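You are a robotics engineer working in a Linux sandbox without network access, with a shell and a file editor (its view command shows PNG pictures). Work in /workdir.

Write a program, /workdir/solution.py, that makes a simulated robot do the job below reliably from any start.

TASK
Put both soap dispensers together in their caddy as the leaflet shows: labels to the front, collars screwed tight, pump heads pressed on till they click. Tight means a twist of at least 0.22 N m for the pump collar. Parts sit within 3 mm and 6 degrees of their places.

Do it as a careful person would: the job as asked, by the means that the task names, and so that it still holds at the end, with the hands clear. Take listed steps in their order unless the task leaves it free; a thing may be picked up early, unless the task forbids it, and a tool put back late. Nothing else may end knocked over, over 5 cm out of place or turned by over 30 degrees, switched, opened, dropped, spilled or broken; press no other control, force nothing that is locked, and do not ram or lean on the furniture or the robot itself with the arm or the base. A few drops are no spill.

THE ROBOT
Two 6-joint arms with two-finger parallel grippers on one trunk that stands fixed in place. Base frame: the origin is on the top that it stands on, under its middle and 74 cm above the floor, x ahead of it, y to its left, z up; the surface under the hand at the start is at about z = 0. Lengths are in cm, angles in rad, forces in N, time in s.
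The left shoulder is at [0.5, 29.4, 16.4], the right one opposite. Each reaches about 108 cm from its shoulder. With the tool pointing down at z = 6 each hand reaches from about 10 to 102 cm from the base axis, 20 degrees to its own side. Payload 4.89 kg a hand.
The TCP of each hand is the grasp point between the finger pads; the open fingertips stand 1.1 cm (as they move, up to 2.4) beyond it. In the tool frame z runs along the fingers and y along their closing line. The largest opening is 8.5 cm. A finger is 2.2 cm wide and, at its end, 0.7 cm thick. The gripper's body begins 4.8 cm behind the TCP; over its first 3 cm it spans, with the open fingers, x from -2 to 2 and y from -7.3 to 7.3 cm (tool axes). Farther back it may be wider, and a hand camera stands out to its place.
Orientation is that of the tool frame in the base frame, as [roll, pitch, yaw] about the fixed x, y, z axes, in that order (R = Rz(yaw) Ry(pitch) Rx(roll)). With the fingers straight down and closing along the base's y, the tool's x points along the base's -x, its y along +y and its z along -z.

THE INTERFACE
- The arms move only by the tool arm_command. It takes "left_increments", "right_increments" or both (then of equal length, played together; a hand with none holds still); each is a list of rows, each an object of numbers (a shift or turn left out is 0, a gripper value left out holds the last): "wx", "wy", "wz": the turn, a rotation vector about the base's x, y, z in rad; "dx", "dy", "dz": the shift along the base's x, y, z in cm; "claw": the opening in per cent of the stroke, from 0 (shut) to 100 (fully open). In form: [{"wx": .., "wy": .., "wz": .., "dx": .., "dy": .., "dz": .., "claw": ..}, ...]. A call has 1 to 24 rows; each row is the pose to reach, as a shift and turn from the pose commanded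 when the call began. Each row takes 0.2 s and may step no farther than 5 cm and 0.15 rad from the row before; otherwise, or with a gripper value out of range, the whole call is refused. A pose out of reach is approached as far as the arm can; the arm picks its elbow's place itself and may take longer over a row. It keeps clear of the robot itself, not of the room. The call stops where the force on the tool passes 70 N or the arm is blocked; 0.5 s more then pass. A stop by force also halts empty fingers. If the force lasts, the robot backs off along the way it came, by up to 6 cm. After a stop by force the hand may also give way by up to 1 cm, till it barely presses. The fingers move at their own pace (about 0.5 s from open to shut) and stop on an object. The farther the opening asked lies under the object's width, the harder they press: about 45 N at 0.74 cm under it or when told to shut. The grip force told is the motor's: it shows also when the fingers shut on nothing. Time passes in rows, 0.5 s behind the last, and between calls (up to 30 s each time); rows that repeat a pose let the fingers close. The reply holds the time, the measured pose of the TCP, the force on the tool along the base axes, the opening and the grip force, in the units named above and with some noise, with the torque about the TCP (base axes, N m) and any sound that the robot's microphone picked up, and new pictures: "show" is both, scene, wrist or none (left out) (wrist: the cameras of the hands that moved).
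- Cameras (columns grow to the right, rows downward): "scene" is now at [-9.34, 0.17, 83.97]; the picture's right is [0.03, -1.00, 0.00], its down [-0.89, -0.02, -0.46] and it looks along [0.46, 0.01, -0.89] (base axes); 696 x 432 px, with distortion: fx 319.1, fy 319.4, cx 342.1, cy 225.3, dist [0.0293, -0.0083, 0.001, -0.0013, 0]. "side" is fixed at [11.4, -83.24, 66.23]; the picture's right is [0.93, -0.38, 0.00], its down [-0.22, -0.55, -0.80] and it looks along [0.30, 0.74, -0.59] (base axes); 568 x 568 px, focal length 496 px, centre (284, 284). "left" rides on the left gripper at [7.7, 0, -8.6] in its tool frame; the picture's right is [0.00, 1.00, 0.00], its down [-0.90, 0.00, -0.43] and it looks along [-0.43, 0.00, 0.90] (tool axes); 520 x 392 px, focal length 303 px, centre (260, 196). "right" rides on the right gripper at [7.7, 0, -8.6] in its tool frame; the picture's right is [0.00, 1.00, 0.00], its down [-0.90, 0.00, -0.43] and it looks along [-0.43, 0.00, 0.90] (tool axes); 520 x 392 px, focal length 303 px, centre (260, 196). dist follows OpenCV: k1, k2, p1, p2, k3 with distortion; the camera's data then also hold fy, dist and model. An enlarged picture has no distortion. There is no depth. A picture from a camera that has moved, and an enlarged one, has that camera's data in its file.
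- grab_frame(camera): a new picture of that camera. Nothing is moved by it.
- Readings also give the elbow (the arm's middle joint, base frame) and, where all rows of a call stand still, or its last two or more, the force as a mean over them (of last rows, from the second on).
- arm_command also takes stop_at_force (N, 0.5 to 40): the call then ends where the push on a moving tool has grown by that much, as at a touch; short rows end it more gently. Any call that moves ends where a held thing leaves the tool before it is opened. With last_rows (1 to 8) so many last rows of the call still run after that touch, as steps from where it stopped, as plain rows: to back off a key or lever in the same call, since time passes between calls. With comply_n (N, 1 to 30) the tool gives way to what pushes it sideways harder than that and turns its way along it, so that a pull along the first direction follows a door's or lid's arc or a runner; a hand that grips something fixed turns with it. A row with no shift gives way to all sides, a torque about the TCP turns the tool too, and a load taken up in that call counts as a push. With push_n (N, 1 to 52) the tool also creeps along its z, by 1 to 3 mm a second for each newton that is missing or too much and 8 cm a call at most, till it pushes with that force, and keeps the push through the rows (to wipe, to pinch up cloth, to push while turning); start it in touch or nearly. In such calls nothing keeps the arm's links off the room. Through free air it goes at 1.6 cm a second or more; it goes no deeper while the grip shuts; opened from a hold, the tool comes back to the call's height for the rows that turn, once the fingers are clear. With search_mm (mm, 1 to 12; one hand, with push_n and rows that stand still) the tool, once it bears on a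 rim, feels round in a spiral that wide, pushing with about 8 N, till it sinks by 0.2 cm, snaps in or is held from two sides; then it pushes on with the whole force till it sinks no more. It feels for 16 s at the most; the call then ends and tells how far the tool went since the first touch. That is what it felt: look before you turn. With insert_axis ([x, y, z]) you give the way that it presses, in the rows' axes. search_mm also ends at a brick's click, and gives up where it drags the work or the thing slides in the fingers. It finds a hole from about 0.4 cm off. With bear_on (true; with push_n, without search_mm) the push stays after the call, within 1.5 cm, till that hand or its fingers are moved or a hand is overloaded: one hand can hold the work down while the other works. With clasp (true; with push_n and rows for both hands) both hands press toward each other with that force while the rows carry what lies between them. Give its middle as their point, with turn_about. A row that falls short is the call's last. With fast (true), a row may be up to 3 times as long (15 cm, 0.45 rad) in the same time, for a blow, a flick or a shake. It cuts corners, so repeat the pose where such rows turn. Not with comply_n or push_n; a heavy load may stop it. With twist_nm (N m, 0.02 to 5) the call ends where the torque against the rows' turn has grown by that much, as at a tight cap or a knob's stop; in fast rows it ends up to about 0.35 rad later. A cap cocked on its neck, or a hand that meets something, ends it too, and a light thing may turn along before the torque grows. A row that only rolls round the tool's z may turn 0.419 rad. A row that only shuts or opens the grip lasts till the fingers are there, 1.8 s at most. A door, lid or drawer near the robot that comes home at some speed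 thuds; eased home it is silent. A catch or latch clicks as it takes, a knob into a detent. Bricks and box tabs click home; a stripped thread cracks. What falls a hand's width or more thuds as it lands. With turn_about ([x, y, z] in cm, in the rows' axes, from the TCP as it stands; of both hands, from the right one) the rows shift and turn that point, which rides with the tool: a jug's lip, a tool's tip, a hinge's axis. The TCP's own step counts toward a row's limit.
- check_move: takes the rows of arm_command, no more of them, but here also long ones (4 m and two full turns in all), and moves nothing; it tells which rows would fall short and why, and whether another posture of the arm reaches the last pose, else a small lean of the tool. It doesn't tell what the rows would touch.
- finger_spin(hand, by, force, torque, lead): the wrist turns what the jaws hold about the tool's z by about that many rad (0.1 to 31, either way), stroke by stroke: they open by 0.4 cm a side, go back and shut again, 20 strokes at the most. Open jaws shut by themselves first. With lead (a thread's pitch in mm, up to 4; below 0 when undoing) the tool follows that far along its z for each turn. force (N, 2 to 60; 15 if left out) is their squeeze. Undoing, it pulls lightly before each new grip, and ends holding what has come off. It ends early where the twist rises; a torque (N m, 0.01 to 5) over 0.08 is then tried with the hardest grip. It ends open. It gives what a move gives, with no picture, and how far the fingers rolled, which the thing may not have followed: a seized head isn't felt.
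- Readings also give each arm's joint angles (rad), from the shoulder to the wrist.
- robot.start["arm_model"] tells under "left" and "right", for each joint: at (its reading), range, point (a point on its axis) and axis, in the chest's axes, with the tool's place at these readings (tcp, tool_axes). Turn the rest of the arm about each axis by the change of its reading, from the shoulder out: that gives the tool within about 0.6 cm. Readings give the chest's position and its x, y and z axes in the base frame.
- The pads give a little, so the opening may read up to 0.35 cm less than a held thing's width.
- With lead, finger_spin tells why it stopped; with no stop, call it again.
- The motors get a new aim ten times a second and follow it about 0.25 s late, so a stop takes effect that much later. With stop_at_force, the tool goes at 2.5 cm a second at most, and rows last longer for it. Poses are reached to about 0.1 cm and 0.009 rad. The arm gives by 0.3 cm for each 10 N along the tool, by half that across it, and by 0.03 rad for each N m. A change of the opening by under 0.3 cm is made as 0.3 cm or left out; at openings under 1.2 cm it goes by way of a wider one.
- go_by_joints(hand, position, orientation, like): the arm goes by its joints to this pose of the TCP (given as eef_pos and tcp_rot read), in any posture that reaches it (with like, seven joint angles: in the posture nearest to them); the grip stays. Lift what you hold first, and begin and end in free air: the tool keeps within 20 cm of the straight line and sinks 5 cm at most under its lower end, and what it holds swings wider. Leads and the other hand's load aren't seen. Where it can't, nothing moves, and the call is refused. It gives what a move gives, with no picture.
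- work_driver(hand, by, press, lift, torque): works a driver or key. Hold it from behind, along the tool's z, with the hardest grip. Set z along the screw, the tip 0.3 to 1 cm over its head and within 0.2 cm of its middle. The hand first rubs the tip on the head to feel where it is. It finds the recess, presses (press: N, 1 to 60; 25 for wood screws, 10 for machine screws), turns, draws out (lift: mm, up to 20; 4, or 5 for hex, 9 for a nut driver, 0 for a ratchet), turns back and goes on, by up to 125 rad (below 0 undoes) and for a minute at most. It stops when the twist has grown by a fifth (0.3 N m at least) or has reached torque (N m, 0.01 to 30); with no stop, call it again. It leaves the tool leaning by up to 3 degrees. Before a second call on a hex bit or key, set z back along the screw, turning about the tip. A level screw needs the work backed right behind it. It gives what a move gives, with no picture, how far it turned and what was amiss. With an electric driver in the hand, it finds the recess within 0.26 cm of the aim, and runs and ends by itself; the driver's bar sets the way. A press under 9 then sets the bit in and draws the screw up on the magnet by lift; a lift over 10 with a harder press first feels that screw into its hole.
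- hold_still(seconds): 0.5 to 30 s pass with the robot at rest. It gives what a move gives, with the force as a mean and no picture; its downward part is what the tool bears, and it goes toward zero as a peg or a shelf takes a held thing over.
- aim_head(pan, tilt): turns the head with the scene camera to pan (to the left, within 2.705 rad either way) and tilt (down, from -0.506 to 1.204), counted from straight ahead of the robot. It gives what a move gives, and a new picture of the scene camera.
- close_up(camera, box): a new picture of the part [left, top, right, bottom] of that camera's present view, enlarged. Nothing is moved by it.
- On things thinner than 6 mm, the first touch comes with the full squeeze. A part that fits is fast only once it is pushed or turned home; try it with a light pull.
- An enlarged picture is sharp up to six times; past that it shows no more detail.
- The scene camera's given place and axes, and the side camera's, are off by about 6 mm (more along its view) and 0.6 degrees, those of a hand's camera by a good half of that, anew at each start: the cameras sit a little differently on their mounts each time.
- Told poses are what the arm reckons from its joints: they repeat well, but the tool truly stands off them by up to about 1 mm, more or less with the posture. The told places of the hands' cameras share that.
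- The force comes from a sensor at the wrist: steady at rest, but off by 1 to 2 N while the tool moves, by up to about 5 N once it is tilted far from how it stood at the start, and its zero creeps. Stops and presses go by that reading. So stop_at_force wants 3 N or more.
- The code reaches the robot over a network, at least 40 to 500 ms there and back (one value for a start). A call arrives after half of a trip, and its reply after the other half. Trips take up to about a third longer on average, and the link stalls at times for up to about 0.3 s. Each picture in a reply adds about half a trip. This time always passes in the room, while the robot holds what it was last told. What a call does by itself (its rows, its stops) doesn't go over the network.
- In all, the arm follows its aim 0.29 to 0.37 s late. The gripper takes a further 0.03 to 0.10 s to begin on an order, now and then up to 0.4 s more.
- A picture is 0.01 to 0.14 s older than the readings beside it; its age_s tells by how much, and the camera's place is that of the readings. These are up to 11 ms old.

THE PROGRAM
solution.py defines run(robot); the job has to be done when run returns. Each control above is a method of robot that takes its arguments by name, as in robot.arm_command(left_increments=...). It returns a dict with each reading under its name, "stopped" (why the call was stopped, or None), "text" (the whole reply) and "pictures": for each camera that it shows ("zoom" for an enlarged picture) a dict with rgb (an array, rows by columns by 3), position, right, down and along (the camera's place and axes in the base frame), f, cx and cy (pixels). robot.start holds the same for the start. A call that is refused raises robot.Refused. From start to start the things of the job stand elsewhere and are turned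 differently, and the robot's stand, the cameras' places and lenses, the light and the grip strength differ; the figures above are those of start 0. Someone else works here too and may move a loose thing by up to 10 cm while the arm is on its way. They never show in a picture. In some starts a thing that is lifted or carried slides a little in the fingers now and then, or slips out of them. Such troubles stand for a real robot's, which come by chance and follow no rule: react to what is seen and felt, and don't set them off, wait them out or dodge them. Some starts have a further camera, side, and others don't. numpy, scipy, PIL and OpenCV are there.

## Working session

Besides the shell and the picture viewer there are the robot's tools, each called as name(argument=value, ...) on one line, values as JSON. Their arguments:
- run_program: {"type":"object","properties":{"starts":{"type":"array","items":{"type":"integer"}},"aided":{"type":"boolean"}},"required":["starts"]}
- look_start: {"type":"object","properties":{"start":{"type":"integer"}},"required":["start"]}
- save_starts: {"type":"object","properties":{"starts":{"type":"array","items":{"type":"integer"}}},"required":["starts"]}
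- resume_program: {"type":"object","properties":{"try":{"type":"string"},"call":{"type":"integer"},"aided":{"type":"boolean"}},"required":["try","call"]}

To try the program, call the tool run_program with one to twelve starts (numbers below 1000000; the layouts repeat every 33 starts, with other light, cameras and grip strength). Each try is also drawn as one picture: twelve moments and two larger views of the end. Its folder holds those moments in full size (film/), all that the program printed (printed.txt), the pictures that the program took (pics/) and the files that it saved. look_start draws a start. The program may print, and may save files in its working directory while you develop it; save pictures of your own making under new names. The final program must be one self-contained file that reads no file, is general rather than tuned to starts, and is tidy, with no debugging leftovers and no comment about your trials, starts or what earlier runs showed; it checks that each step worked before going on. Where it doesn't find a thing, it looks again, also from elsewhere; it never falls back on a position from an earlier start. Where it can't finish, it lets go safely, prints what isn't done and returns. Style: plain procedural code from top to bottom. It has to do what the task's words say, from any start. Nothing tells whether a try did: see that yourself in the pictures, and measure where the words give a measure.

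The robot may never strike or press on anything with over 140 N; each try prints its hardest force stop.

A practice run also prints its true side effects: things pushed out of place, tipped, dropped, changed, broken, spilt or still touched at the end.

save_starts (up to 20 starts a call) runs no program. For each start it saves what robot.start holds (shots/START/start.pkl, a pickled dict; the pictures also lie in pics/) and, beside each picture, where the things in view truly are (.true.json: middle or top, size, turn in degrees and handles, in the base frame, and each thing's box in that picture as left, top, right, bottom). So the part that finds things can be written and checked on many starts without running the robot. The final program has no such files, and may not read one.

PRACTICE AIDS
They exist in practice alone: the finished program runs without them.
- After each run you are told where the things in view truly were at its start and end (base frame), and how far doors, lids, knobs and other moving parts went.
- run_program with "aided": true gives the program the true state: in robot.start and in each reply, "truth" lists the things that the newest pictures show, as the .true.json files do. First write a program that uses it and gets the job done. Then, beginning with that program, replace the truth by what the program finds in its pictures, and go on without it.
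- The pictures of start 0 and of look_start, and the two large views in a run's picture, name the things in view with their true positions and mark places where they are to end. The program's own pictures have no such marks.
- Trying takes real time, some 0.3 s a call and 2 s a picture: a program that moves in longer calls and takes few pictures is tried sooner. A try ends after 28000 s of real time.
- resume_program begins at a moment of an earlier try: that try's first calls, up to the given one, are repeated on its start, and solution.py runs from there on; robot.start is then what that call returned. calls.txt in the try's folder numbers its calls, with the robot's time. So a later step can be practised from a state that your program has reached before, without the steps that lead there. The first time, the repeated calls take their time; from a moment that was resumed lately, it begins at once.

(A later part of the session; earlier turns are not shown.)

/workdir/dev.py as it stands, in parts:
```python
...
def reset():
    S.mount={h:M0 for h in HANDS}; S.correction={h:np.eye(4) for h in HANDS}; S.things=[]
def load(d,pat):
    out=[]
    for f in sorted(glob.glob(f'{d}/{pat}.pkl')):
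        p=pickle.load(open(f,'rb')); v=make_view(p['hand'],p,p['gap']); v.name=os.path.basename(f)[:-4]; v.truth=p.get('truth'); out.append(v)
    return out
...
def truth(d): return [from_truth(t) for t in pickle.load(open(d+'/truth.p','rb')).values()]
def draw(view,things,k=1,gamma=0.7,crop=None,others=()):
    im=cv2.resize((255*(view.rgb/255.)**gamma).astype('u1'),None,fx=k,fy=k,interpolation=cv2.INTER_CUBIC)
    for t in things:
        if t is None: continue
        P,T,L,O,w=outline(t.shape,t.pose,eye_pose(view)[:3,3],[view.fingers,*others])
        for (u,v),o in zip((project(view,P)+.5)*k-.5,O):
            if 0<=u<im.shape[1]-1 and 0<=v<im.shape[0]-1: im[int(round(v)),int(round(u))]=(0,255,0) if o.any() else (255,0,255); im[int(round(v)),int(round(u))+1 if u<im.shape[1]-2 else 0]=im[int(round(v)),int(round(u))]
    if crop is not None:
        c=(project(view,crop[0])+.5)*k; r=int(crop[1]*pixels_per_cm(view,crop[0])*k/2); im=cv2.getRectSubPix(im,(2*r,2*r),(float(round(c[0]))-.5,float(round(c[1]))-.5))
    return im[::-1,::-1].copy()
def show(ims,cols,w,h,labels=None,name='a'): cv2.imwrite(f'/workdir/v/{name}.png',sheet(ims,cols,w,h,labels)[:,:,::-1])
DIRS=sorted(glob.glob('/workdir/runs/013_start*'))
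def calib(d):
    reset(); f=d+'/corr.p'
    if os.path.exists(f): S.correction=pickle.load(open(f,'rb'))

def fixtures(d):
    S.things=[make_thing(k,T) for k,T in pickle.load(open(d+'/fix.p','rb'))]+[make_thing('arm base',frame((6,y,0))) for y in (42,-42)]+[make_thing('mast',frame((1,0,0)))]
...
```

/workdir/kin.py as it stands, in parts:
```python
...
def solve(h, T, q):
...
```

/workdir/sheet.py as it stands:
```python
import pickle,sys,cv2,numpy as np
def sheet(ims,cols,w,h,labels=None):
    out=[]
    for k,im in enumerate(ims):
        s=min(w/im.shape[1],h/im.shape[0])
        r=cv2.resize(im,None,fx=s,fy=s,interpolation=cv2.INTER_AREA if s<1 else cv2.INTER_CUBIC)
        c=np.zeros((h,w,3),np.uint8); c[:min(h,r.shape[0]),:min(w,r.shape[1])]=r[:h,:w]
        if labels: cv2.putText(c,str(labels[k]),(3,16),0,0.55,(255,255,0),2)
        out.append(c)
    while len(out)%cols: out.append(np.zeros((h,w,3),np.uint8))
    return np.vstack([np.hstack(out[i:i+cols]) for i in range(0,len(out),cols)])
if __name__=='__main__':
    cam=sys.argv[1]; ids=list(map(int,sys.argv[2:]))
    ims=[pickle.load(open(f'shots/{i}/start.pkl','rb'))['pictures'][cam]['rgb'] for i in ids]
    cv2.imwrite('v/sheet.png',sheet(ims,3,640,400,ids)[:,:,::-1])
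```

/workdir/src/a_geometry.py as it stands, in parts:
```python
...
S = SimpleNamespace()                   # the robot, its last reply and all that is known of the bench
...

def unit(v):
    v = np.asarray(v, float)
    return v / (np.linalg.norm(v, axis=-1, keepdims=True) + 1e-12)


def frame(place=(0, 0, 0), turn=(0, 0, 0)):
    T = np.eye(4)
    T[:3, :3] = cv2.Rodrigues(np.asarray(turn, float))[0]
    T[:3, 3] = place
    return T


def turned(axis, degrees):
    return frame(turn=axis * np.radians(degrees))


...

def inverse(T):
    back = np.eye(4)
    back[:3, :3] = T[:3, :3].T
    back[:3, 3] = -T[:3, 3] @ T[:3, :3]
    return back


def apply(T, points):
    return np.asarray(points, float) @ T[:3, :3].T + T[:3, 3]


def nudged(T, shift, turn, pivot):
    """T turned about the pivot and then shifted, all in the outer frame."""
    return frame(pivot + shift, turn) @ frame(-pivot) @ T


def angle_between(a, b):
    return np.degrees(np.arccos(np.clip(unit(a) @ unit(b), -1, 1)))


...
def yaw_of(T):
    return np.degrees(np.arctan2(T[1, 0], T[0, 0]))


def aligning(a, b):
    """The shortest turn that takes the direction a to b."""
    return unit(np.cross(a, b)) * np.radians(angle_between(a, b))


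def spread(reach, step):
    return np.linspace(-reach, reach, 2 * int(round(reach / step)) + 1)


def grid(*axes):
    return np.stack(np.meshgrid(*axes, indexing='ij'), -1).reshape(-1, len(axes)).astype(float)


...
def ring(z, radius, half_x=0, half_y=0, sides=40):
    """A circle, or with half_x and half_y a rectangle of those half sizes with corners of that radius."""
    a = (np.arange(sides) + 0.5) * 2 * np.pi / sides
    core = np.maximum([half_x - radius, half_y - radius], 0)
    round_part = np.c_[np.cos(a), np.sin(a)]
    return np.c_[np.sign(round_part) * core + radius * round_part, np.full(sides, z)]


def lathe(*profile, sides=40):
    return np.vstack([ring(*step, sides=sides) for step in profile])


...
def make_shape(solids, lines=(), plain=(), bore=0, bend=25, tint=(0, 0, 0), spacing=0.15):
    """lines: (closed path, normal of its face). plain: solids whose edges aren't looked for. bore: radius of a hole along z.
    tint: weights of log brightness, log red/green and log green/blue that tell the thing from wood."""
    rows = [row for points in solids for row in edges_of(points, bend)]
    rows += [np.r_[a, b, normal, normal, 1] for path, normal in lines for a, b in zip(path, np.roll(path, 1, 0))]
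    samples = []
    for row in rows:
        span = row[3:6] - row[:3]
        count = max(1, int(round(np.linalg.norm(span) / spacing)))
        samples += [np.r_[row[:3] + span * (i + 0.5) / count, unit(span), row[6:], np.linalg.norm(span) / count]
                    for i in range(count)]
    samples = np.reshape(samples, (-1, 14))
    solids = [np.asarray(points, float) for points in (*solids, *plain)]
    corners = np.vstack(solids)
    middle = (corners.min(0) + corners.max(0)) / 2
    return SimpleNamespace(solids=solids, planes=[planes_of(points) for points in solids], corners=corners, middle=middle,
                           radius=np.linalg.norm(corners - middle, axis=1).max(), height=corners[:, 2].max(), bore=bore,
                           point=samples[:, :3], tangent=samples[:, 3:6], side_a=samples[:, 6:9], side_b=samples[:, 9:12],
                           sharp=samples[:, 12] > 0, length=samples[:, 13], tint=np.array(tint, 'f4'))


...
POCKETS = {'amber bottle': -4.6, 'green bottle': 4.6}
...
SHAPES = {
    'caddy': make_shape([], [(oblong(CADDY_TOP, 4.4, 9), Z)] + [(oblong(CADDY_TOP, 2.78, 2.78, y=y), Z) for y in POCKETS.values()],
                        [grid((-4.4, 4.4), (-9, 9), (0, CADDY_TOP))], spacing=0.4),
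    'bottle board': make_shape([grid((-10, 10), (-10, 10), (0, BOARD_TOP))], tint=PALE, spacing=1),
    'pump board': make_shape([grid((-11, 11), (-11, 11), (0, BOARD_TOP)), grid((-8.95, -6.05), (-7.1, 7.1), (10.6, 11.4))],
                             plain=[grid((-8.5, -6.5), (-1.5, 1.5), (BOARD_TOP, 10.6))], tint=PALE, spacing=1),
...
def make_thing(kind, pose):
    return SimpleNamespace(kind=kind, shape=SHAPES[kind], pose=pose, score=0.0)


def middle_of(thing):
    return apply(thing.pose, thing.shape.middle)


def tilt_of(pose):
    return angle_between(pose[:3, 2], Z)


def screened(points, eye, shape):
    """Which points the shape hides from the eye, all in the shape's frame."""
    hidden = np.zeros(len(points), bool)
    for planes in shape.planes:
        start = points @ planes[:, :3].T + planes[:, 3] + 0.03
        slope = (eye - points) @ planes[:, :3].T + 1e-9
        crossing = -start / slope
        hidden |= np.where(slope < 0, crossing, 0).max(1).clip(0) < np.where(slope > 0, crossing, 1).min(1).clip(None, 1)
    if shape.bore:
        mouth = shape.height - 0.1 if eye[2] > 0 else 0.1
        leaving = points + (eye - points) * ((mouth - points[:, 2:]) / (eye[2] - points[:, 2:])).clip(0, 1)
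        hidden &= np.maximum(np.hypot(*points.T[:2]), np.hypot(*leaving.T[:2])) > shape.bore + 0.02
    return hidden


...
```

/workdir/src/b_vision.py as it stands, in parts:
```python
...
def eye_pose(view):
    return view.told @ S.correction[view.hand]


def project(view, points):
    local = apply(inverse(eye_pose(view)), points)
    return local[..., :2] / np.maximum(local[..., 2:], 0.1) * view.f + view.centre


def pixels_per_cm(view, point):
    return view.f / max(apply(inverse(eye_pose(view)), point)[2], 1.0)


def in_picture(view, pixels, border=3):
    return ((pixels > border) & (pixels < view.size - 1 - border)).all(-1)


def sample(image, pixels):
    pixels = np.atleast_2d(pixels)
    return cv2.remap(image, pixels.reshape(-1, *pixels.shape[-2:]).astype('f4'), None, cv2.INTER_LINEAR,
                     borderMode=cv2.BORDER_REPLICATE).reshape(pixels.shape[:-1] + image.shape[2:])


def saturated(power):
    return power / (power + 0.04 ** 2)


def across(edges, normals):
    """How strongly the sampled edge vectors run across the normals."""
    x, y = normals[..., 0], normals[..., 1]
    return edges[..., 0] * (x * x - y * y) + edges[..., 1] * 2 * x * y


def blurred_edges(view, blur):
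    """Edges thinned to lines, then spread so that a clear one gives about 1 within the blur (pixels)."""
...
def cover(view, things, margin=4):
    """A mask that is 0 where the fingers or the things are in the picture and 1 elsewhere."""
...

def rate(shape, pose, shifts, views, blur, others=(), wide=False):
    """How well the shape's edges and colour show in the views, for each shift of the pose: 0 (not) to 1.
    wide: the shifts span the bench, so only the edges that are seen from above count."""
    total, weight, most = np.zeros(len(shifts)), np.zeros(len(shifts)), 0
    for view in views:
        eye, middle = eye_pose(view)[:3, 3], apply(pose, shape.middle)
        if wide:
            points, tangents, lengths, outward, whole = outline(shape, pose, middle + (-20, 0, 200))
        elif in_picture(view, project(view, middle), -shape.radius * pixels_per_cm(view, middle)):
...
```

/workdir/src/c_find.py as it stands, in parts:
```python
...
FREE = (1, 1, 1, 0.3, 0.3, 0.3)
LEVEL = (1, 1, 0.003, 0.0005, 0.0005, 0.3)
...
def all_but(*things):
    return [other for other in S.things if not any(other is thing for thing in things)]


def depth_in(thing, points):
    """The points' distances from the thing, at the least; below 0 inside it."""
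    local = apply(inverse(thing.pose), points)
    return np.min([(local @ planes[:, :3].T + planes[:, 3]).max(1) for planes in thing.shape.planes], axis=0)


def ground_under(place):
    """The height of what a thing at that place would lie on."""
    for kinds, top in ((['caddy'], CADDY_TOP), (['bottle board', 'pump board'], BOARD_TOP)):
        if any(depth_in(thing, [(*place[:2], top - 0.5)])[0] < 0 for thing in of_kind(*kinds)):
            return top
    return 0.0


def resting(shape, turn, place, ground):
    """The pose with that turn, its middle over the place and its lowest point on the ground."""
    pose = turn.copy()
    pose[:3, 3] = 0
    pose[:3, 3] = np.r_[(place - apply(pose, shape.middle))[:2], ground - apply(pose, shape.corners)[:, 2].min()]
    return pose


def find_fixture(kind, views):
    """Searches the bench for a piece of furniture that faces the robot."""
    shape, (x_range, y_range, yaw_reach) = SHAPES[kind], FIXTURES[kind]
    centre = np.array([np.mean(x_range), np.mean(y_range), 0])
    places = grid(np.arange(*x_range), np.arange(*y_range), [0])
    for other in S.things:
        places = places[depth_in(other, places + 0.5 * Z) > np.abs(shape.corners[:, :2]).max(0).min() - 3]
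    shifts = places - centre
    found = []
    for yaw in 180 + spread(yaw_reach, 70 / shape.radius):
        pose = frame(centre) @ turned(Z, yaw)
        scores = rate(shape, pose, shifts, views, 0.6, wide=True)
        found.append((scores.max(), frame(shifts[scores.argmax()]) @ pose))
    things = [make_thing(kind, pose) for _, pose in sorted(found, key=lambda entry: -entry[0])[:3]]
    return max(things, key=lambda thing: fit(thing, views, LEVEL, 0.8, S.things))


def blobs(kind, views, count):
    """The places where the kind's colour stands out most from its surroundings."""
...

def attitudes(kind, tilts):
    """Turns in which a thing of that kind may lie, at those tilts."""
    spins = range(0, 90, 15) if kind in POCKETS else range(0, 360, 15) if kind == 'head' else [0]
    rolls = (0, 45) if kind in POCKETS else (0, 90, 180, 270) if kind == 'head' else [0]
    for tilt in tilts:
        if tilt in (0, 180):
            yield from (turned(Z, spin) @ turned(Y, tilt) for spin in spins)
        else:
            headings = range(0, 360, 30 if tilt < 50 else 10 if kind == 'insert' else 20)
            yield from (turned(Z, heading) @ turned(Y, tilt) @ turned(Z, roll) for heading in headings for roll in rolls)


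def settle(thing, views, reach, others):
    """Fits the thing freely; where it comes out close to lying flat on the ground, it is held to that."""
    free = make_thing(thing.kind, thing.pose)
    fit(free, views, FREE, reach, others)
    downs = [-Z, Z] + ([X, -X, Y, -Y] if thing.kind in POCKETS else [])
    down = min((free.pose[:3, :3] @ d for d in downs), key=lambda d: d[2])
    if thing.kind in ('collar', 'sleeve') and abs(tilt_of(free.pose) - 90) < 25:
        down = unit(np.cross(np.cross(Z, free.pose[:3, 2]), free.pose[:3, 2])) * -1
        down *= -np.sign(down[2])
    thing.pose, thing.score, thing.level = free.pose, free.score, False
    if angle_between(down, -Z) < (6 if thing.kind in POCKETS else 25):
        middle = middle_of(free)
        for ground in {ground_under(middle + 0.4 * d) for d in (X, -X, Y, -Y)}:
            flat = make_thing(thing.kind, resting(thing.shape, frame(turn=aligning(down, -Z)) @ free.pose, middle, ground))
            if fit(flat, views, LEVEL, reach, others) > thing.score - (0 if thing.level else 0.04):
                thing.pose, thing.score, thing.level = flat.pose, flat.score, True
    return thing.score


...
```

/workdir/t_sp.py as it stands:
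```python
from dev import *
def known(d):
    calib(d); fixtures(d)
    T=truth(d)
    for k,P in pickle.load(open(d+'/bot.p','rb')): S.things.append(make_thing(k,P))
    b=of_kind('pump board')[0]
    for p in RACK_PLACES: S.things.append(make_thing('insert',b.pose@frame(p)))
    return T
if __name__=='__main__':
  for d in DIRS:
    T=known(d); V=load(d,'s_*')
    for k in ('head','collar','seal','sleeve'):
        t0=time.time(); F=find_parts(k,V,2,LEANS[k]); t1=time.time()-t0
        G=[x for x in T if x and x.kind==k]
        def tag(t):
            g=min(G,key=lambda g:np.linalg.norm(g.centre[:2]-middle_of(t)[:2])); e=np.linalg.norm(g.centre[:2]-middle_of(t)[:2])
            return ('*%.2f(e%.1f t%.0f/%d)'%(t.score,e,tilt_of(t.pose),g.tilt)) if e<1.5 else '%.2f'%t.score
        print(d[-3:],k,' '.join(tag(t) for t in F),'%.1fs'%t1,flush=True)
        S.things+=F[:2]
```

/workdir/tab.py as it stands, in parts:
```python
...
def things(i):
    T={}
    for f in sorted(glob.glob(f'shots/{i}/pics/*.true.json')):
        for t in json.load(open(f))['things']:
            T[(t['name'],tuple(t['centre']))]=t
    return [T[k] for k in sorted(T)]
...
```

```bash
cd /workdir && cp -r src src_old && python - <<'E'
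s=open('src/a_geometry.py').read()
i=s.index('def screened(')
s=s[:i]+'''def planes_in(things):
    """The planes of all the things' solids in the outer frame, solid by solid."""
    return [planes @ back for thing in things for back in [inverse(thing.pose)] for planes in thing.shape.planes]


def screened(points, eye, solids, grown=-0.03):
    """For each point and each solid, grown by so much: whether the solid hides the point from the eye."""
    if not solids:
        return np.zeros((len(points), 0), bool)
    planes, firsts = np.vstack(solids), np.cumsum([0] + [len(planes) for planes in solids[:-1]])
    start = planes[:, :3] @ points.T + (planes[:, 3:] - grown)
    slope = planes[:, :3] @ (eye - points).T + 1e-9
    crossing = -start / slope
    enters = np.maximum.reduceat(np.where(slope < 0, crossing, 0), firsts)
    leaves = np.minimum.reduceat(np.where(slope > 0, crossing, 1), firsts)
    return (np.maximum(enters, 0) < np.minimum(leaves, 1)).T


def self_screened(points, eye, shape):
    hidden = screened(points, eye, shape.planes).any(1)
    if shape.bore:
        mouth = shape.height - 0.1 if eye[2] > 0 else 0.1
        leaving = points + (eye - points) * ((mouth - points[:, 2:]) / (eye[2] - points[:, 2:])).clip(0, 1)
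        hidden &= np.maximum(np.hypot(*points.T[:2]), np.hypot(*leaving.T[:2])) > shape.bore + 0.02
    return hidden


def outline(shape, pose, eye, screens, count):
    """Up to that many points on the edges that the eye sees past the screens, in the shape's frame.
    With them their directions, outward normals (0 off the silhouette), the length per point and the share that is seen."""
    local_eye = apply(inverse(pose), eye)
    a, b = (side[:, :3] @ local_eye + side[:, 3] > 0 for side in (shape.side_a, shape.side_b))
    seen = np.flatnonzero(np.where(shape.sharp, a | b, a != b))
    run = np.cumsum(shape.length[seen])
    if not len(seen):
        return SimpleNamespace(point=np.zeros((0, 3)))
    seen = seen[np.searchsorted(run, (np.arange(count) + 0.5) / count * run[-1])]
    points, ray = shape.point[seen], unit(local_eye - shape.point[seen])
    outward = unit(np.cross(shape.tangent[seen], ray))
    outward *= np.sign((outward * (shape.side_a[seen] + shape.side_b[seen])[:, :3]).sum(1))[:, None]
    hidden, inner = self_screened(np.r_[points, points + 0.15 * outward - ray * 2 * shape.radius], local_eye, shape).reshape(2, -1)
    outward[(a == b)[seen] | inner] = 0
    free = ~hidden & ~screened(apply(pose, points), eye, screens).any(1)
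    return SimpleNamespace(point=points[free], tangent=shape.tangent[seen][free], outward=outward[free], length=run[-1] / count,
                           share=free.sum() / max(1, (~hidden).sum()))
'''
s=s.replace('''    samples = np.reshape(samples, (-1, 14))
''','''    samples = np.reshape(samples, (-1, 14))
    side_a, side_b = (np.c_[normals, -(normals * samples[:, :3]).sum(1)] for normals in (samples[:, 6:9], samples[:, 9:12]))
''').replace("side_a=samples[:, 6:9], side_b=samples[:, 9:12],","side_a=side_a, side_b=side_b,")
s=s.replace('''def unit(v):
    v = np.asarray(v, float)
    return v / (np.linalg.norm(v, axis=-1, keepdims=True) + 1e-12)''','''def unit(v):
    v = np.asarray(v, float)
    return v / (np.sqrt((v * v).sum(-1, keepdims=True)) + 1e-12)''')
s=s.replace('''def inverse(T):
    back = np.eye(4)
''','''def inverse(T):
    back = T.copy()
''')
open('src/a_geometry.py','w').write(s)

s=open('src/b_vision.py').read()
i=s.index('def rate(')
s=s[:i]+'''def sights(middle, radius, views, others):
    """The views that take in a ball at that place, each with the solids that may hide some of it."""
    found, solids = [], planes_in(others)
    for view in views:
        if in_picture(view, project(view, middle), -radius * pixels_per_cm(view, middle)):
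            around = solids + planes_in([view.fingers])
            near = screened(middle[None], eye_pose(view)[:3, 3], around, radius)[0]
            found.append((view, list(itertools.compress(around, near))))
    return found


def rate(shape, pose, shifts, seen_in, blur, wide=False):
    """How well the shape's edges and colour show in the sights, for each shift of the pose: 0 (not) to 1.
    wide: the shifts span the bench, so only the edges that are seen from above count."""
    total, weight, most = np.zeros(len(shifts)), np.zeros(len(shifts)), 0
    middle = apply(pose, shape.middle)
    for view, screens in seen_in:
        edge = outline(shape, pose, middle + (-20, 0, 200) if wide else eye_pose(view)[:3, 3], screens, 72)
        if len(edge.point) < 4:
            continue
        back = inverse(eye_pose(view))
        to_eye = back @ pose
        local = (apply(to_eye, edge.point) + (shifts @ back[:3, :3].T)[:, None]).astype('f4')
        rays = local[..., :2] / np.maximum(local[..., 2:], 1)
        pixels = rays * np.float32(view.f) + view.centre.astype('f4')
        along = (edge.tangent @ to_eye[:3, :3].T).astype('f4')
        normals = (along[:, :2] - rays * along[:, 2:])[..., ::-1] * np.float32([1, -1])
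        scale = pixels_per_cm(view, middle)
        value = (across(sample(blurred_edges(view, blur * scale), pixels), normals) / (normals ** 2).sum(2)).clip(0, 1)
        rim = edge.outward.any(1)
        if shape.tint.any() and rim.any():
            out = (edge.outward[rim] @ to_eye[:3, :3].T).astype('f4')
            out = (out[:, :2] - rays[:, rim] * out[:, 2:]) * np.float32(max(1.5, (blur + 0.03 * shape.radius) * scale))
            contrast = (sample(view.colour, pixels[:, rim] - out) - sample(view.colour, pixels[:, rim] + out)) @ shape.tint
            value[:, rim] = (value[:, rim] + contrast.clip(-1, 1)) / 2
        if wide and 'open' not in view.maps:
            view.maps['open'] = cover(view, [])
        shown = (sample(view.maps['open'], pixels) if wide else in_picture(view, pixels)) * (edge.share / len(edge.point))
        total += (value * shown).sum(1) * scale
        weight += shown.sum(1) * scale
        most = max(most, scale)
    return total / (weight + 0.25 * most + 1e-9)


def score_of(thing, seen_in):
    return rate(thing.shape, thing.pose, np.zeros((1, 3)), seen_in, 0.03)[0]


def outlines(thing, seen_in):
    edges = [(view, outline(thing.shape, thing.pose, eye_pose(view)[:3, 3], screens, 130)) for view, screens in seen_in]
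    return [(view, edge) for view, edge in edges if len(edge.point) > 3]


def measure(thing, view, edge, reach):
    """For each edge point: the point, the gradient of its pixel offset by its place, the offset to the nearest edge, a weight."""
    pose = eye_pose(view)
    to_eye = inverse(pose) @ thing.pose
    local, along = apply(to_eye, edge.point), edge.tangent @ to_eye[:3, :3].T
    depth = np.maximum(local[:, 2:], 1)
    rays, scale = local[:, :2] / depth, view.f / depth
    pixels, along = rays * view.f + view.centre, (along[:, :2] - rays * along[:, 2:]) * scale
    span = edge.length * np.hypot(*along.T) * in_picture(view, pixels)
    along = unit(along)
    normals = along[:, ::-1] * (1, -1)
    sigma = max(1.2, reach * scale.mean())
    steps = spread(2.5 * sigma + 1.5, 1)
    line = (pixels[:, None] + steps[:, None] * normals[:, None]).astype('f4')
    edges = sum(sample(view.edges, line + (k * along[:, None]).astype('f4')) for k in (-1.5, 0, 1.5)) / 3
    strength = np.sqrt(np.maximum(across(edges, normals[:, None]), 0))
    before, at, after = strength[:, :-2], strength[:, 1:-1], strength[:, 2:]
    merit = ((at >= before) & (at > after)) * saturated(at ** 2) * np.exp(-0.5 * (steps[1:-1] / sigma) ** 2)
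    best = np.arange(len(local)), merit.argmax(1)
    before, at, after = before[best], at[best], after[best]
    offsets = steps[1:-1][best[1]] + ((after - before) / (2 * np.maximum(2 * at - before - after, 1e-9))).clip(-1, 1) * (steps[1] - steps[0])
    slopes = (np.c_[normals, -(normals * rays).sum(1)] * scale) @ pose[:3, :3].T
    return apply(thing.pose, edge.point), slopes, offsets, merit[best] * span / (span.sum() / 40 + 6) / sigma ** 2


def fit(thing, seen_in, give, reach, axes=np.eye(3)):
    """Moves the thing onto its edges. give: how far it may shift (cm) and turn (rad) along each of the axes."""
    prior, moved = np.diag(1 / np.square(give)), np.zeros(6)
    for steps in ((1, 0.7, 0.5), (0.35, 0.25, 0.15), (0.08, 0, 0)):
        edges = outlines(thing, seen_in)
        for step in steps:
            pivot = middle_of(thing)
            normal, pull = prior.copy(), -prior @ moved
            for view, edge in edges:
                points, slopes, offsets, weights = measure(thing, view, edge, step * reach)
                J = np.hstack([slopes @ axes, np.cross(points - pivot, slopes) @ axes])
                normal += J.T * weights @ J
                pull += J.T * weights @ offsets
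            change = np.linalg.solve(normal, pull)
            moved += change
            thing.pose = nudged(thing.pose, axes @ change[:3], axes @ change[3:], pivot)
    thing.score = score_of(thing, seen_in)
    return thing.score


def fit_mount(hand, caddy, seen_in):
    """Finds how the camera sits on the hand, together with the caddy's place, from views at several wrist angles."""
    prior = np.diag(1 / np.square([1, 1, 0.02, 0.001, 0.001, 0.1] + [0.3, 0.3, 0.6] + [0.005] * 3))
    moved = np.zeros(12)
    for step in np.r_[0.4 * 0.75 ** np.arange(10), 0, 0, 0]:
        pivot = middle_of(caddy)
        normal, pull = prior.copy(), -prior @ moved
        for view, edge in outlines(caddy, seen_in):
            points, slopes, offsets, weights = measure(caddy, view, edge, step)
            R, eye = eye_pose(view)[:3, :3], eye_pose(view)[:3, 3]
            J = np.hstack([slopes, np.cross(points - pivot, slopes), -slopes @ R, -np.cross(points - eye, slopes) @ R])
            normal += J.T * weights @ J
            pull += J.T * weights @ offsets
        change = np.linalg.solve(normal, pull)
        moved += change
        caddy.pose = nudged(caddy.pose, change[:3], change[3:6], pivot)
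        S.correction[hand] = S.correction[hand] @ frame(change[6:9], change[9:])
    return min(score_of(caddy, [sight]) for sight in seen_in)
'''
s=s.replace('''def sample(image, pixels):
    pixels = np.atleast_2d(pixels)
    return cv2.remap(image, pixels.reshape(-1, *pixels.shape[-2:]).astype('f4'), None, cv2.INTER_LINEAR,
                     borderMode=cv2.BORDER_REPLICATE).reshape(pixels.shape[:-1] + image.shape[2:])''','''def sample(image, pixels):
    """The image's values at a two-dimensional array of pixels."""
    return cv2.remap(image, np.ascontiguousarray(pixels, 'f4'), None, cv2.INTER_LINEAR, borderMode=cv2.BORDER_REPLICATE)''')
s=s.replace('''    return ((pixels > border) & (pixels < view.size - 1 - border)).all(-1)''','''    inside = (pixels > border) & (pixels < view.size - 1 - border)
    return inside[..., 0] & inside[..., 1]''')
open('src/b_vision.py','w').write(s)

s=open('src/c_find.py').read()
s=s.replace("scores = rate(shape, pose, shifts, views, 0.6, wide=True)","scores = rate(shape, pose, shifts, [(view, []) for view in views], 0.6, wide=True)")
s=s.replace("fit(thing, views, LEVEL, 0.8, S.things))","fit(thing, sights_of(thing, views), LEVEL, 0.8))")
s=s.replace('''def depth_in(''','''def sights_of(thing, views, reach=0.5):
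    return sights(middle_of(thing), thing.shape.radius + reach, views, all_but(thing))


def depth_in(''')
i=s.index('def settle(')
s=s[:i]+'''def settle(thing, seen_in, reach):
    """Fits the thing freely; where it comes out close to lying flat on the ground, it is held to that."""
    fit(thing, seen_in, FREE, reach)
    faces = (-Z, X, -X, Y, -Y) if thing.kind in POCKETS else (-Z, Z)
    down = min((thing.pose[:3, :3] @ face for face in faces), key=lambda normal: normal[2])
    if angle_between(down, -Z) < (6 if thing.kind in POCKETS else 25):
        middle, level = middle_of(thing), frame(turn=aligning(down, -Z)) @ thing.pose
        flats = [make_thing(thing.kind, resting(thing.shape, level, middle, ground))
                 for ground in {ground_under(middle + 0.4 * way) for way in (X, -X, Y, -Y)}]
        flat = max(flats, key=lambda flat: fit(flat, seen_in, LEVEL, 0.5 * reach))
        if flat.score > thing.score - 0.05:
            thing.pose, thing.score = flat.pose, flat.score
    return thing.score


def identify(kind, place, views, tilts, reach, others):
    """The thing of that kind near the place that suits the views best."""
    shape, ground = SHAPES[kind], ground_under(place)
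    step = min(0.7, 0.2 * shape.radius)
    shifts = grid(spread(reach, step), spread(reach, step), [0])
    seen_in = sights(np.r_[place[:2], ground + shape.middle[2]], shape.radius + reach, views, others)
    guesses = []
    for tilt in tilts:
        poses = [resting(shape, turn, place, ground) for turn in attitudes(kind, tilt)]
        scores = np.array([rate(shape, pose, shifts, seen_in, 0.5 * step) for pose in poses])
        which, shift = np.unravel_index(scores.argmax(), scores.shape)
        guesses.append((scores.max(), make_thing(kind, frame(shifts[shift]) @ poses[which])))
    best = max(score for score, _ in guesses)
    return max((thing for score, thing in guesses if score >= best - 0.25 * abs(best)), key=lambda thing: settle(thing, seen_in, 0.7 * step))


TILTS = {'amber bottle': (0, 18, 40, 62, 90), 'green bottle': (0, 18, 40, 62, 90), 'seal': (0, 45, 135, 180),
         'collar': (0, 30, 90, 180), 'sleeve': (0, 90), 'head': (0, 25, 90, 180), 'insert': (90,)}


def find_parts(kind, views, count):
    """What may be parts of that kind, the clearest first. Tipped poses are tried where upright ones don't make up the count."""
    reach = 3.0 if kind in POCKETS else 0.35 * SHAPES[kind].radius + 0.3
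    places = blobs(kind, views, 2 if kind in POCKETS else 6)
    found = [identify(kind, place, views, TILTS[kind][:None if kind in POCKETS else 1], reach, S.things) for place in places]
    for i in np.argsort([-thing.score for thing in found]):
        if sum(thing.score > 0.35 for thing in found) < count and found[i].score < 0.35 and kind not in POCKETS:
            found[i] = identify(kind, places[i], views, TILTS[kind], reach, S.things)
    return sorted(found, key=lambda thing: -thing.score)
'''
i=s.index('def attitudes('); j=s.index('def settle(')
s=s[:i]+'''def attitudes(kind, tilt):
    """Turns in which a thing of that kind may lie at that tilt."""
    if tilt in (0, 180):
        spins = range(0, 90, 15) if kind in POCKETS else range(0, 360, 15) if kind == 'head' else [0]
        return [turned(Z, spin) @ turned(Y, tilt) for spin in spins]
    rolls = (0, 45) if kind in POCKETS and tilt < 90 else (90, 270) if (kind, tilt) == ('head', 90) else [0]
    headings = range(0, 360, 10 if kind == 'insert' else 30 if tilt < 50 and kind != 'head' else 18)
    return [turned(Z, heading) @ turned(Y, tilt) @ turned(Z, roll) for heading in headings for roll in rolls]


'''+s[j:]
open('src/c_find.py','w').write(s)

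s=open('dev.py').read()
s=s.replace("P,T,L,O,w=outline(t.shape,t.pose,eye_pose(view)[:3,3],[view.fingers,*others])","e=outline(t.shape,t.pose,eye_pose(view)[:3,3],planes_in([view.fingers,*others]),200); P=apply(t.pose,e.point); O=getattr(e,'outward',P)")
open('dev.py','w').write(s)
E
cat > t_bot.py <<'E'
from dev import *
ims=[]
for d in DIRS:
    calib(d); fixtures(d); T=truth(d); V=load(d,'s_*_[012]')
    for k in ('green bottle','amber bottle'):
        t0=time.time(); F=find_parts(k,V,1); t=F[0]; g=[x for x in T if x and x.kind==k][0]; t1=time.time()-t0
        i=[j for j,x in enumerate(T) if x is g][0]; W=load(d,f'c_bottle_{i}_*'); u=identify(k,middle_of(t),W,TILTS[k],2.1,S.things); S.things.append(t); t2=time.time()-t0-t1
        print(d[-3:],k[:5],['%.2f'%x.score for x in F],(middle_of(t)-g.centre).round(1),'tilt %.0f/%d'%(tilt_of(t.pose),g.tilt),'| close',len(W),'%.2f'%u.score,(middle_of(u)-g.centre).round(2),'%.1f'%tilt_of(u.pose),'%.0f'%((yaw_of(u.pose)-yaw_of(g.pose)+45)%90-45),'%.1fs %.1fs'%(t1,t2),flush=True)
        t.pose=u.pose
    pickle.dump([(t.kind,t.pose) for t in S.things[-2:]],open(d+'/bot.p','wb'))
E
sed -i 's/find_parts(k,V,2,LEANS\[k\])/find_parts(k,V,2)/' t_sp.py
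export OPENBLAS_NUM_THREADS=1; timeout 500 python t_bot.py
```

```text
132 green ['0.45', '0.13'] [ 0.  -0.2 -0.1] tilt 11/12 | close 1 0.39 [-0.16  0.23 -0.36] 15.7 -0 4.2s 0.6s
132 amber ['0.35', '0.14'] [-0.2 -0.1 -0.1] tilt 58/56 | close 2 0.34 [-0.05 -0.09 -0.12] 57.1 -7 4.5s 1.3s
133 green ['0.39', '0.12'] [-0.1 -0.  -0. ] tilt 0/0 | close 2 0.39 [-0.05 -0.09 -0.05] 0.0 2 5.1s 1.2s
133 amber ['0.51', '0.17'] [-0.  -0.1 -0. ] tilt 0/0 | close 2 0.50 [-0.03 -0.05 -0.05] 0.0 1 5.7s 1.3s
134 green ['0.43', '0.12'] [-0.1 -0.1 -0.1] tilt 0/0 | close 2 0.46 [-0.02 -0.12 -0.05] 0.0 -0 3.2s 1.2s
134 amber ['0.40', '0.15'] [-0.2 -0.  -0.2] tilt 12/13 | close 2 0.29 [-0.64  0.15  0.12] 15.6 10 3.9s 1.2s
135 green ['0.46', '0.14'] [-0.2  0.3 -0. ] tilt 0/0 | close 2 0.45 [-0.09  0.17 -0.05] 0.0 1 3.7s 1.3s
135 amber ['0.45', '0.11'] [-0.1  0.1 -0.1] tilt 0/0 | close 2 0.44 [-0.13  0.16 -0.05] 0.0 0 4.2s 1.3s
136 green ['0.36', '0.16'] [-0.1  0.3 -0. ] tilt 0/0 | close 2 0.42 [-0.05  0.21 -0.05] 0.0 -1 3.9s 1.5s
136 amber ['0.39', '0.12'] [-0.   0.1 -0.1] tilt 0/0 | close 2 0.37 [ 0.03  0.14 -0.05] 0.0 2 5.2s 1.3s
137 green ['0.44', '0.11'] [ 0.  -0.1  0.2] tilt 11/11 | close 2 0.52 [-0.1  -0.04  0.03] 11.2 0 4.4s 1.6s
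137 amber ['0.30', '0.14'] [ 0.2 -3.2  3.2] tilt 6/90 | close 2 0.30 [ 0.03 -2.1   0.07] 91.1 -8 4.5s 1.2s
138 green ['0.27', '0.12'] [-0.7  1.8 -0.8] tilt 14/0 | close 2 0.44 [ 0.04  0.11 -0.05] 0.0 -0 5.2s 1.3s
138 amber ['0.31', '0.17'] [ 0.  -0.  -0.1] tilt 0/0 | close 2 0.36 [ 0.07  0.1  -0.05] 0.0 -1 6.0s 1.2s
139 green ['0.41', '0.10'] [-0.1 -0.1 -0.1] tilt 0/0 | close 2 0.47 [-0.12  0.04 -0.05] 0.0 -1 2.8s 1.3s
139 amber ['0.37', '0.15'] [-0.2  0.  -0. ] tilt 0/0 | close 2 0.48 [-0.09  0.05 -0.05] 0.0 0 5.6s 1.2s
140 green ['0.49', '0.09'] [-0.  -0.  -0.1] tilt 0/0 | close 2 0.51 [ 0.   -0.   -0.05] 0.0 1 3.3s 1.2s
140 amber ['0.52', '0.12'] [-0.1  0.  -0. ] tilt 90/90 | close 2 0.42 [-0.12  0.01 -0.01] 90.0 31 5.0s 1.1s
141 green ['0.35', '0.18'] [ 0.   0.1 -0. ] tilt 0/0 | close 2 0.39 [ 0.07  0.15 -0.05] 0.0 2 4.3s 1.3s
141 amber ['0.48', '0.14'] [ 0.2  0.2 -0. ] tilt 90/90 | close 2 0.51 [ 0.12  0.13 -0.01] 90.0 39 3.8s 1.1s
142 green ['0.43', '0.14'] [-0.  -0.1 -0. ] tilt 0/0 | close 2 0.43 [-0.02 -0.07 -0.05] 0.0 -1 4.5s 1.4s
142 amber ['0.47', '0.12'] [ 0.1 -0.1 -0. ] tilt 0/0 | close 2 0.55 [-0.02 -0.06 -0.05] 0.0 1 4.8s 1.2s
143 green ['0.52', '0.10'] [-0.1 -0.2 -0.1] tilt 0/0 | close 2 0.48 [-0.04 -0.01 -0.05] 0.0 -0 4.6s 1.2s
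143 amber ['0.39', '0.15'] [-0.1  0.1 -0.2] tilt 21/18 | close 2 0.44 [-0.01 -0.03 -0.13] 18.1 2 3.5s 1.3s
```

```bash
cd /workdir && cat t_dim.py; ls runs/005* runs/007* runs/008* | head -60 | tr '\n' ' '; cat > /tmp/q.py <<'E'
import sys; sys.path.insert(0,'/workdir')
from dev import *
ims=[]
for n,k in ((9,'amber bottle'),(8,'amber bottle')):
    d=DIRS[n]; calib(d); T=truth(d); B=dict(pickle.load(open(d+'/bot.p','rb')))
    i=[j for j,x in enumerate(T) if x and x.kind==k][0]; t=make_thing(k,B[k])
    for w in load(d,f'c_bottle_{i}_*'): ims.append(draw(w,[t],3,crop=(apply(t.pose,(0,0,9)),8)))
for n,k in ((1,'amber bottle'),(10,'amber bottle')):
    d=DIRS[n]; calib(d); T=truth(d); B=dict(pickle.load(open(d+'/bot.p','rb')))
    i=[j for j,x in enumerate(T) if x and x.kind==k][0]; t=make_thing(k,B[k])
    for w in load(d,f'c_bottle_{i}_1'): ims.append(draw(w,[t],3,crop=(apply(t.pose,(0,0,9)),9)))
show(ims,3,520,520)
E
python /tmp/q.py
```

```text
from dev import *
MODELS={
'seal':(dict(R=1.39,t=.62,r=.76,c=.08,b=.76),lambda R,t,r,c,b:make_shape([lathe((t,R),(0.8,R)),lathe((0,1.05),(t,1.05))],[(ring(.8,r+c),Z),(ring(.8-c,r),Z),(ring(0,b),Z),(ring(0,r),-Z)],bore=max(r,b),tint=WHITE)),
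'sleeve':(dict(R=.75,e=.04,r=.43,c=.09,cz=.09,b=.43),lambda R,e,r,c,cz,b:make_shape([lathe((0,R),(1.2-e,R),(1.2,R-e))],[(ring(1.2,r+c),Z),(ring(1.2-cz,r),Z),(ring(0.08,b),Z)],bore=max(r,b),tint=GREY,spacing=.1)),
'collar':(dict(R=1.74,K=1.76,e=.04,r=.43,t=1.82),lambda R,K,e,r,t:make_shape([lathe((0,K),(2-e,R),(2,R-e))],[(ring(2,r),Z),(ring(t,r),Z)],bore=r,tint=AMBER)),
'head':(dict(R=1.29,s=1.2,c=2.0,r=1.1,w=.39,L=3.95,n0=1.35,n1=1.95),lambda R,s,c,r,w,L,n0,n1:make_shape([lathe((s,R),(c,R),(2.2,r)),lathe((0,.75),(s,.75)),grid((1,L),(-w,w),(n0,n1))],tint=DARK)),
'insert':(dict(R=1.29,f=10.18,r=.39,c=.11,cz=.11),lambda R,f,r,c,cz:make_shape([lathe((f,r),(13.4-cz,r),(13.4,r-c),sides=24),lathe((10,R),(f,R))],tint=WHITE)),
}
for kind in sys.argv[1:]:
    par,mk=MODELS[kind]; D=[]
    for d in DIRS:
        calib(d); T=truth(d)
        for v in load(d,f'c_{kind}_*'):
            t0=T[int(v.name.split('_')[2])]
            if t0.tilt: continue
            v.told=eye_pose(v); t=make_thing(kind,t0.pose.copy()); D.append((v,t,t0))
    reset(); sh=mk(**par)
    def val(sh,reach=0,keep=False):
        tot=[];Zs=[]
        for v,t,t0 in D:
            u=SimpleNamespace(shape=sh,pose=t.pose.copy())
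            if reach: fit(u,[v],[.3,.3,.002,.002,.002,.05],reach)
            for _ in range(2):
                P,G,o,w=measure(u,v,0,[]); J=G[:,:2]; u.pose[:2,3]+=np.linalg.solve(J.T*w@J+np.eye(2),J.T*w@o)
            P,G,o,w=measure(u,v,0,[]); tot.append((w*np.exp(-o*o/2)).sum())
            if keep:
                t.pose=u.pose.copy(); fit(u,[v],[.5,.5,.5,.002,.002,.05],0.0); e=eye_pose(v)[:3,3]-t.pose[:3,3]; e[2]=0
                Zs.append([u.pose[2,3]-t0.pose[2,3],(t.pose[:3,3]-t0.pose[:3,3])@unit(e),u.score])
        if keep: print(kind,{k:round(x,3) for k,x in par.items()},'%.2f'%np.mean(tot),'z,toward,score',np.mean(Zs,0),np.std(Zs,0),flush=True)
        return np.mean(tot)
    best=val(sh,.1,True)
    for step in (.02,.01,.005):
        for k in par:
            st=step*(3 if k in('t','s','c','n0','n1','f','L','cz') and not (k=='c' and kind!='head') else 1)
            for sg in (1,-1):
                for _ in range(4):
                    q=dict(par); q[k]+=sg*st; x=val(mk(**q))
                    if x<=best: break
                    best=x; par=q
        val(mk(**par),0,True); best=val(mk(**par))
runs/005_start1: c1.pkl c1_caddy.pkl c1_dish.pkl c1_neck.pkl c1_seal.pkl c1_sleeve.pkl c2.pkl c2_caddy.pkl c2_pocket.pkl c3.pkl c3_neck.pkl c3_seal.pkl c4.pkl c4_collar.pkl c4_collar2.pkl c4_head.pkl c4_head2.pkl c4_insert.pkl c4_inserttop.pkl c5.pkl c5_collar2.pkl c5_head.pkl c5_insert.pkl c5_inserttop.pkl c6.pkl c6_collar.pkl c6_head.pkl c6_sleeve.pkl calls.txt film film.png pics printed.txt solution.py  runs/007_start1: a35_body.pkl a35_neck.pkl a35_necktop.pkl a83_body.pkl a83_neck.pkl a83_necktop.pkl b_done.pkl b_finger.pkl b_grip.pkl b_hover.pkl b_over.pkl b_overh.pkl b_push.pkl b_touch.pkl calls.txt film film.png pics printed.txt solution.py  runs/008_start1: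 c_done.pkl 
```

View /workdir/v/a.png

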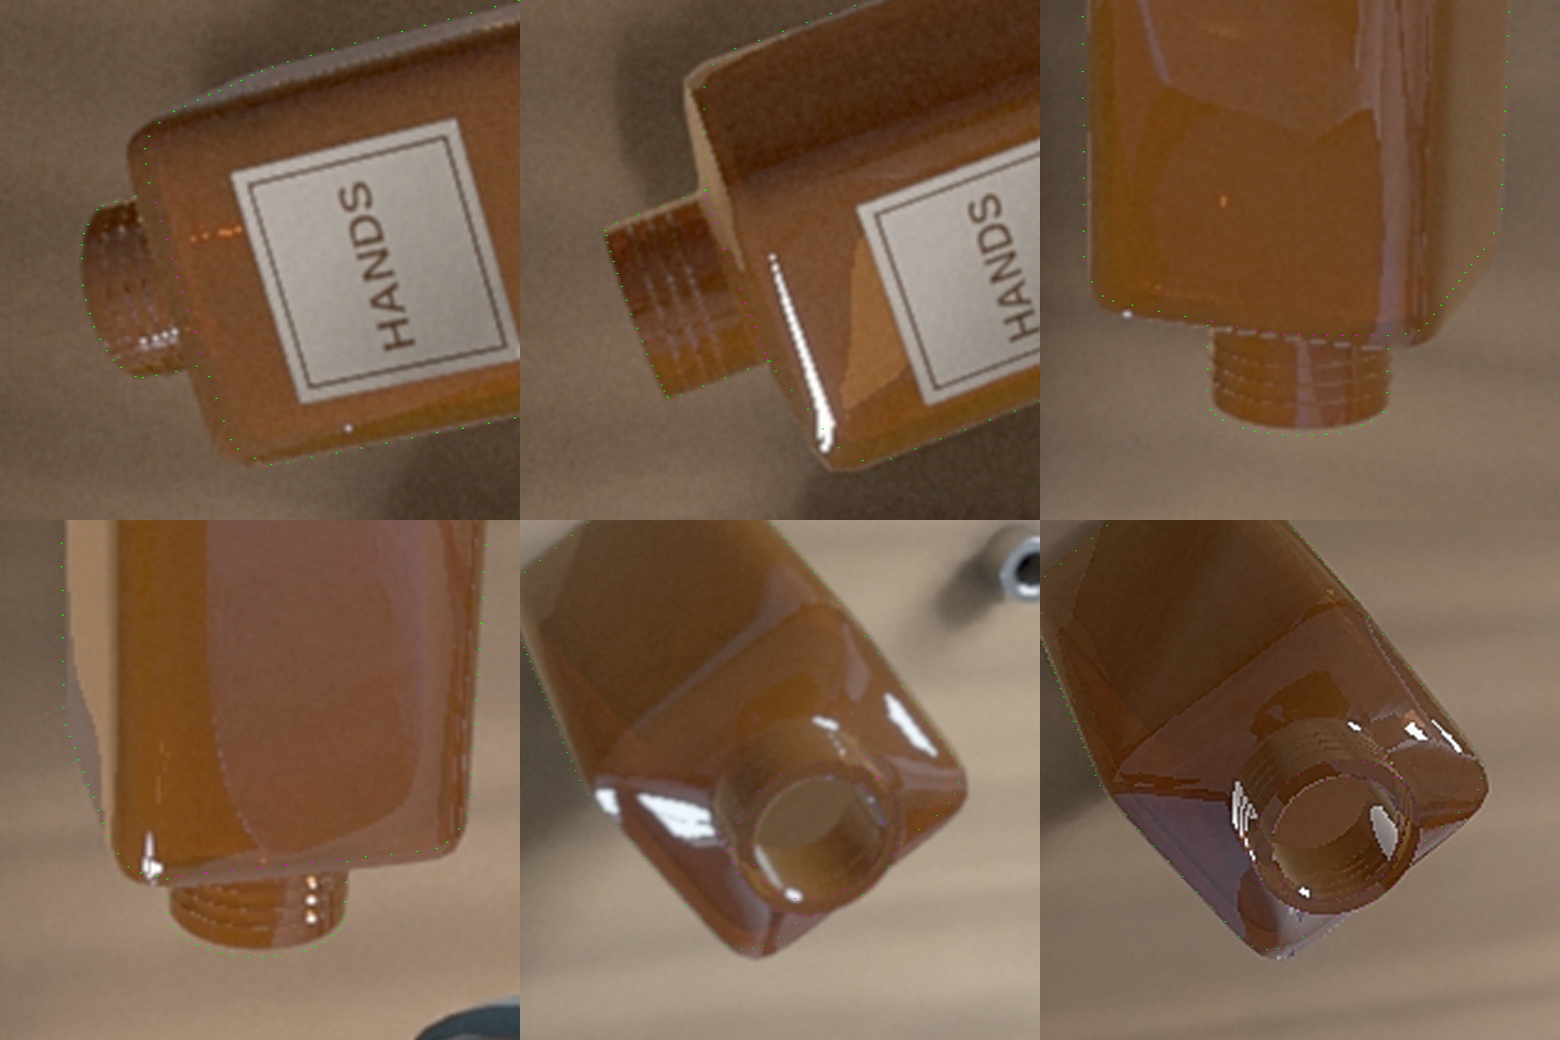

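```bash
cd /workdir && cat > t_dimb.py <<'E'
from dev import *
def mk(w,rc,b0,bz,z1,z2,i2,z3,rn,ri,H,zb):
    return make_shape([np.vstack([lathe((zb,rc-b0*.6,w-b0,w-b0),(zb+bz,rc,w,w),(z1,rc,w,w),(z2,rc-i2*.6,w-i2,w-i2),sides=16),ring(z3,rn)]),lathe((z3-.2,rn),(H,rn))],[(ring(H,rn),Z),(ring(H,ri),Z)],bend=180,spacing=.3)
par=dict(w=2.7,rc=.65,b0=.25,bz=.3,z1=9.0,z2=9.35,i2=.25,z3=9.55,rn=1.37,ri=1.08,H=11.3,zb=0.0)
D=[]
for d in DIRS:
    calib(d); T=truth(d); B=dict(pickle.load(open(d+'/bot.p','rb')))
    for k in B:
        i=[j for j,x in enumerate(T) if x and x.kind==k][0]; g=T[i]
        if g.tilt not in (0,90) or d.endswith('137'): continue
        W=load(d,f'c_bottle_{i}_*')
        for v in W: v.told=eye_pose(v)
        D.append((make_thing(k,B[k]),[(v,[]) for v in W]))
reset()
def val(sh,keep=False):
    tot=[]
    for t,W in D:
        u=SimpleNamespace(shape=sh,pose=t.pose.copy())
        if keep: fit(u,W,LEVEL,.15); t.pose=u.pose.copy()
        E=outlines(u,W)
        for _ in range(1):
            M=[measure(u,v,e,0) for v,e in E]; G,o,w=[np.concatenate([m[i] for m in M]) for i in (1,2,3)]; J=G[:,:2]; u.pose[:2,3]+=np.linalg.solve(J.T*w@J+np.eye(2),J.T*w@o)
        tot.append(sum((m[3]*np.exp(-m[2]**2/2)).sum() for m in [measure(u,v,e,0) for v,e in E]))
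    return np.mean(tot)
best=val(mk(**par),True); print(len(D),best)
for step in (.08,.04,.02):
    for k in par:
        st=step*(.4 if k in('w','rn','ri') else 1)
        for sg in (1,-1):
            for _ in range(4):
                q=dict(par); q[k]+=sg*st; x=val(mk(**q))
                if x<=best: break
                best=x; par=q
    val(mk(**par),True); best=val(mk(**par)); print({k:round(x,3) for k,x in par.items()},best,flush=True)
# label
d=DIRS[9]; ims=[]
for t,W in D:
    for v,_ in W:
        for k in range(4):
            P=t.pose@turned(Z,90*k); 
            if unit(eye_pose(v)[:3,3]-apply(P,(2.7,0,6)))@P[:3,0]<.4: continue
            G=grid([2.7],np.arange(-2.7,2.7,.025),np.arange(3,9.4,.025)).reshape(216,-1,3)
            im=sample(v.colour,project(v,apply(P,G)))[...,0]
            c=im[80:140,100:170].mean()-im[80:140,10:40].mean()
            if c>.3:
                a=np.gradient(im[:,100:180].mean(1)); b=np.gradient(im[60:150].mean(0))
                print('%.2f y %.2f %.2f z %.2f %.2f'%(c,a[:45].argmax()*.025-2.7,(a[171:].argmin()+171)*.025-2.7,3+b[:90].argmax()*.025,3+(b[180:235].argmin()+180)*.025))
E
OPENBLAS_NUM_THREADS=1 timeout 550 python t_dimb.py
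```

```text
18 20.115707137073162
{'w': 2.7, 'rc': 0.73, 'b0': 0.17, 'bz': 0.14, 'z1': 9.08, 'z2': 9.35, 'i2': 0.17, 'z3': 9.55, 'rn': 1.402, 'ri': 1.112, 'H': 11.3, 'zb': 0.0} 23.82644909600524
{'w': 2.684, 'rc': 0.81, 'b0': 0.17, 'bz': 0.06, 'z1': 9.16, 'z2': 9.39, 'i2': 0.17, 'z3': 9.55, 'rn': 1.402, 'ri': 1.112, 'H': 11.3, 'zb': 0.0} 25.88781186206922
{'w': 2.676, 'rc': 0.83, 'b0': 0.17, 'bz': 0.04, 'z1': 9.18, 'z2': 9.39, 'i2': 0.17, 'z3': 9.61, 'rn': 1.402, 'ri': 1.104, 'H': 11.3, 'zb': -0.02} 26.410346087602974
0.92 y -1.78 1.70 z 4.25 7.73
0.79 y -1.80 1.70 z 4.28 7.73
```

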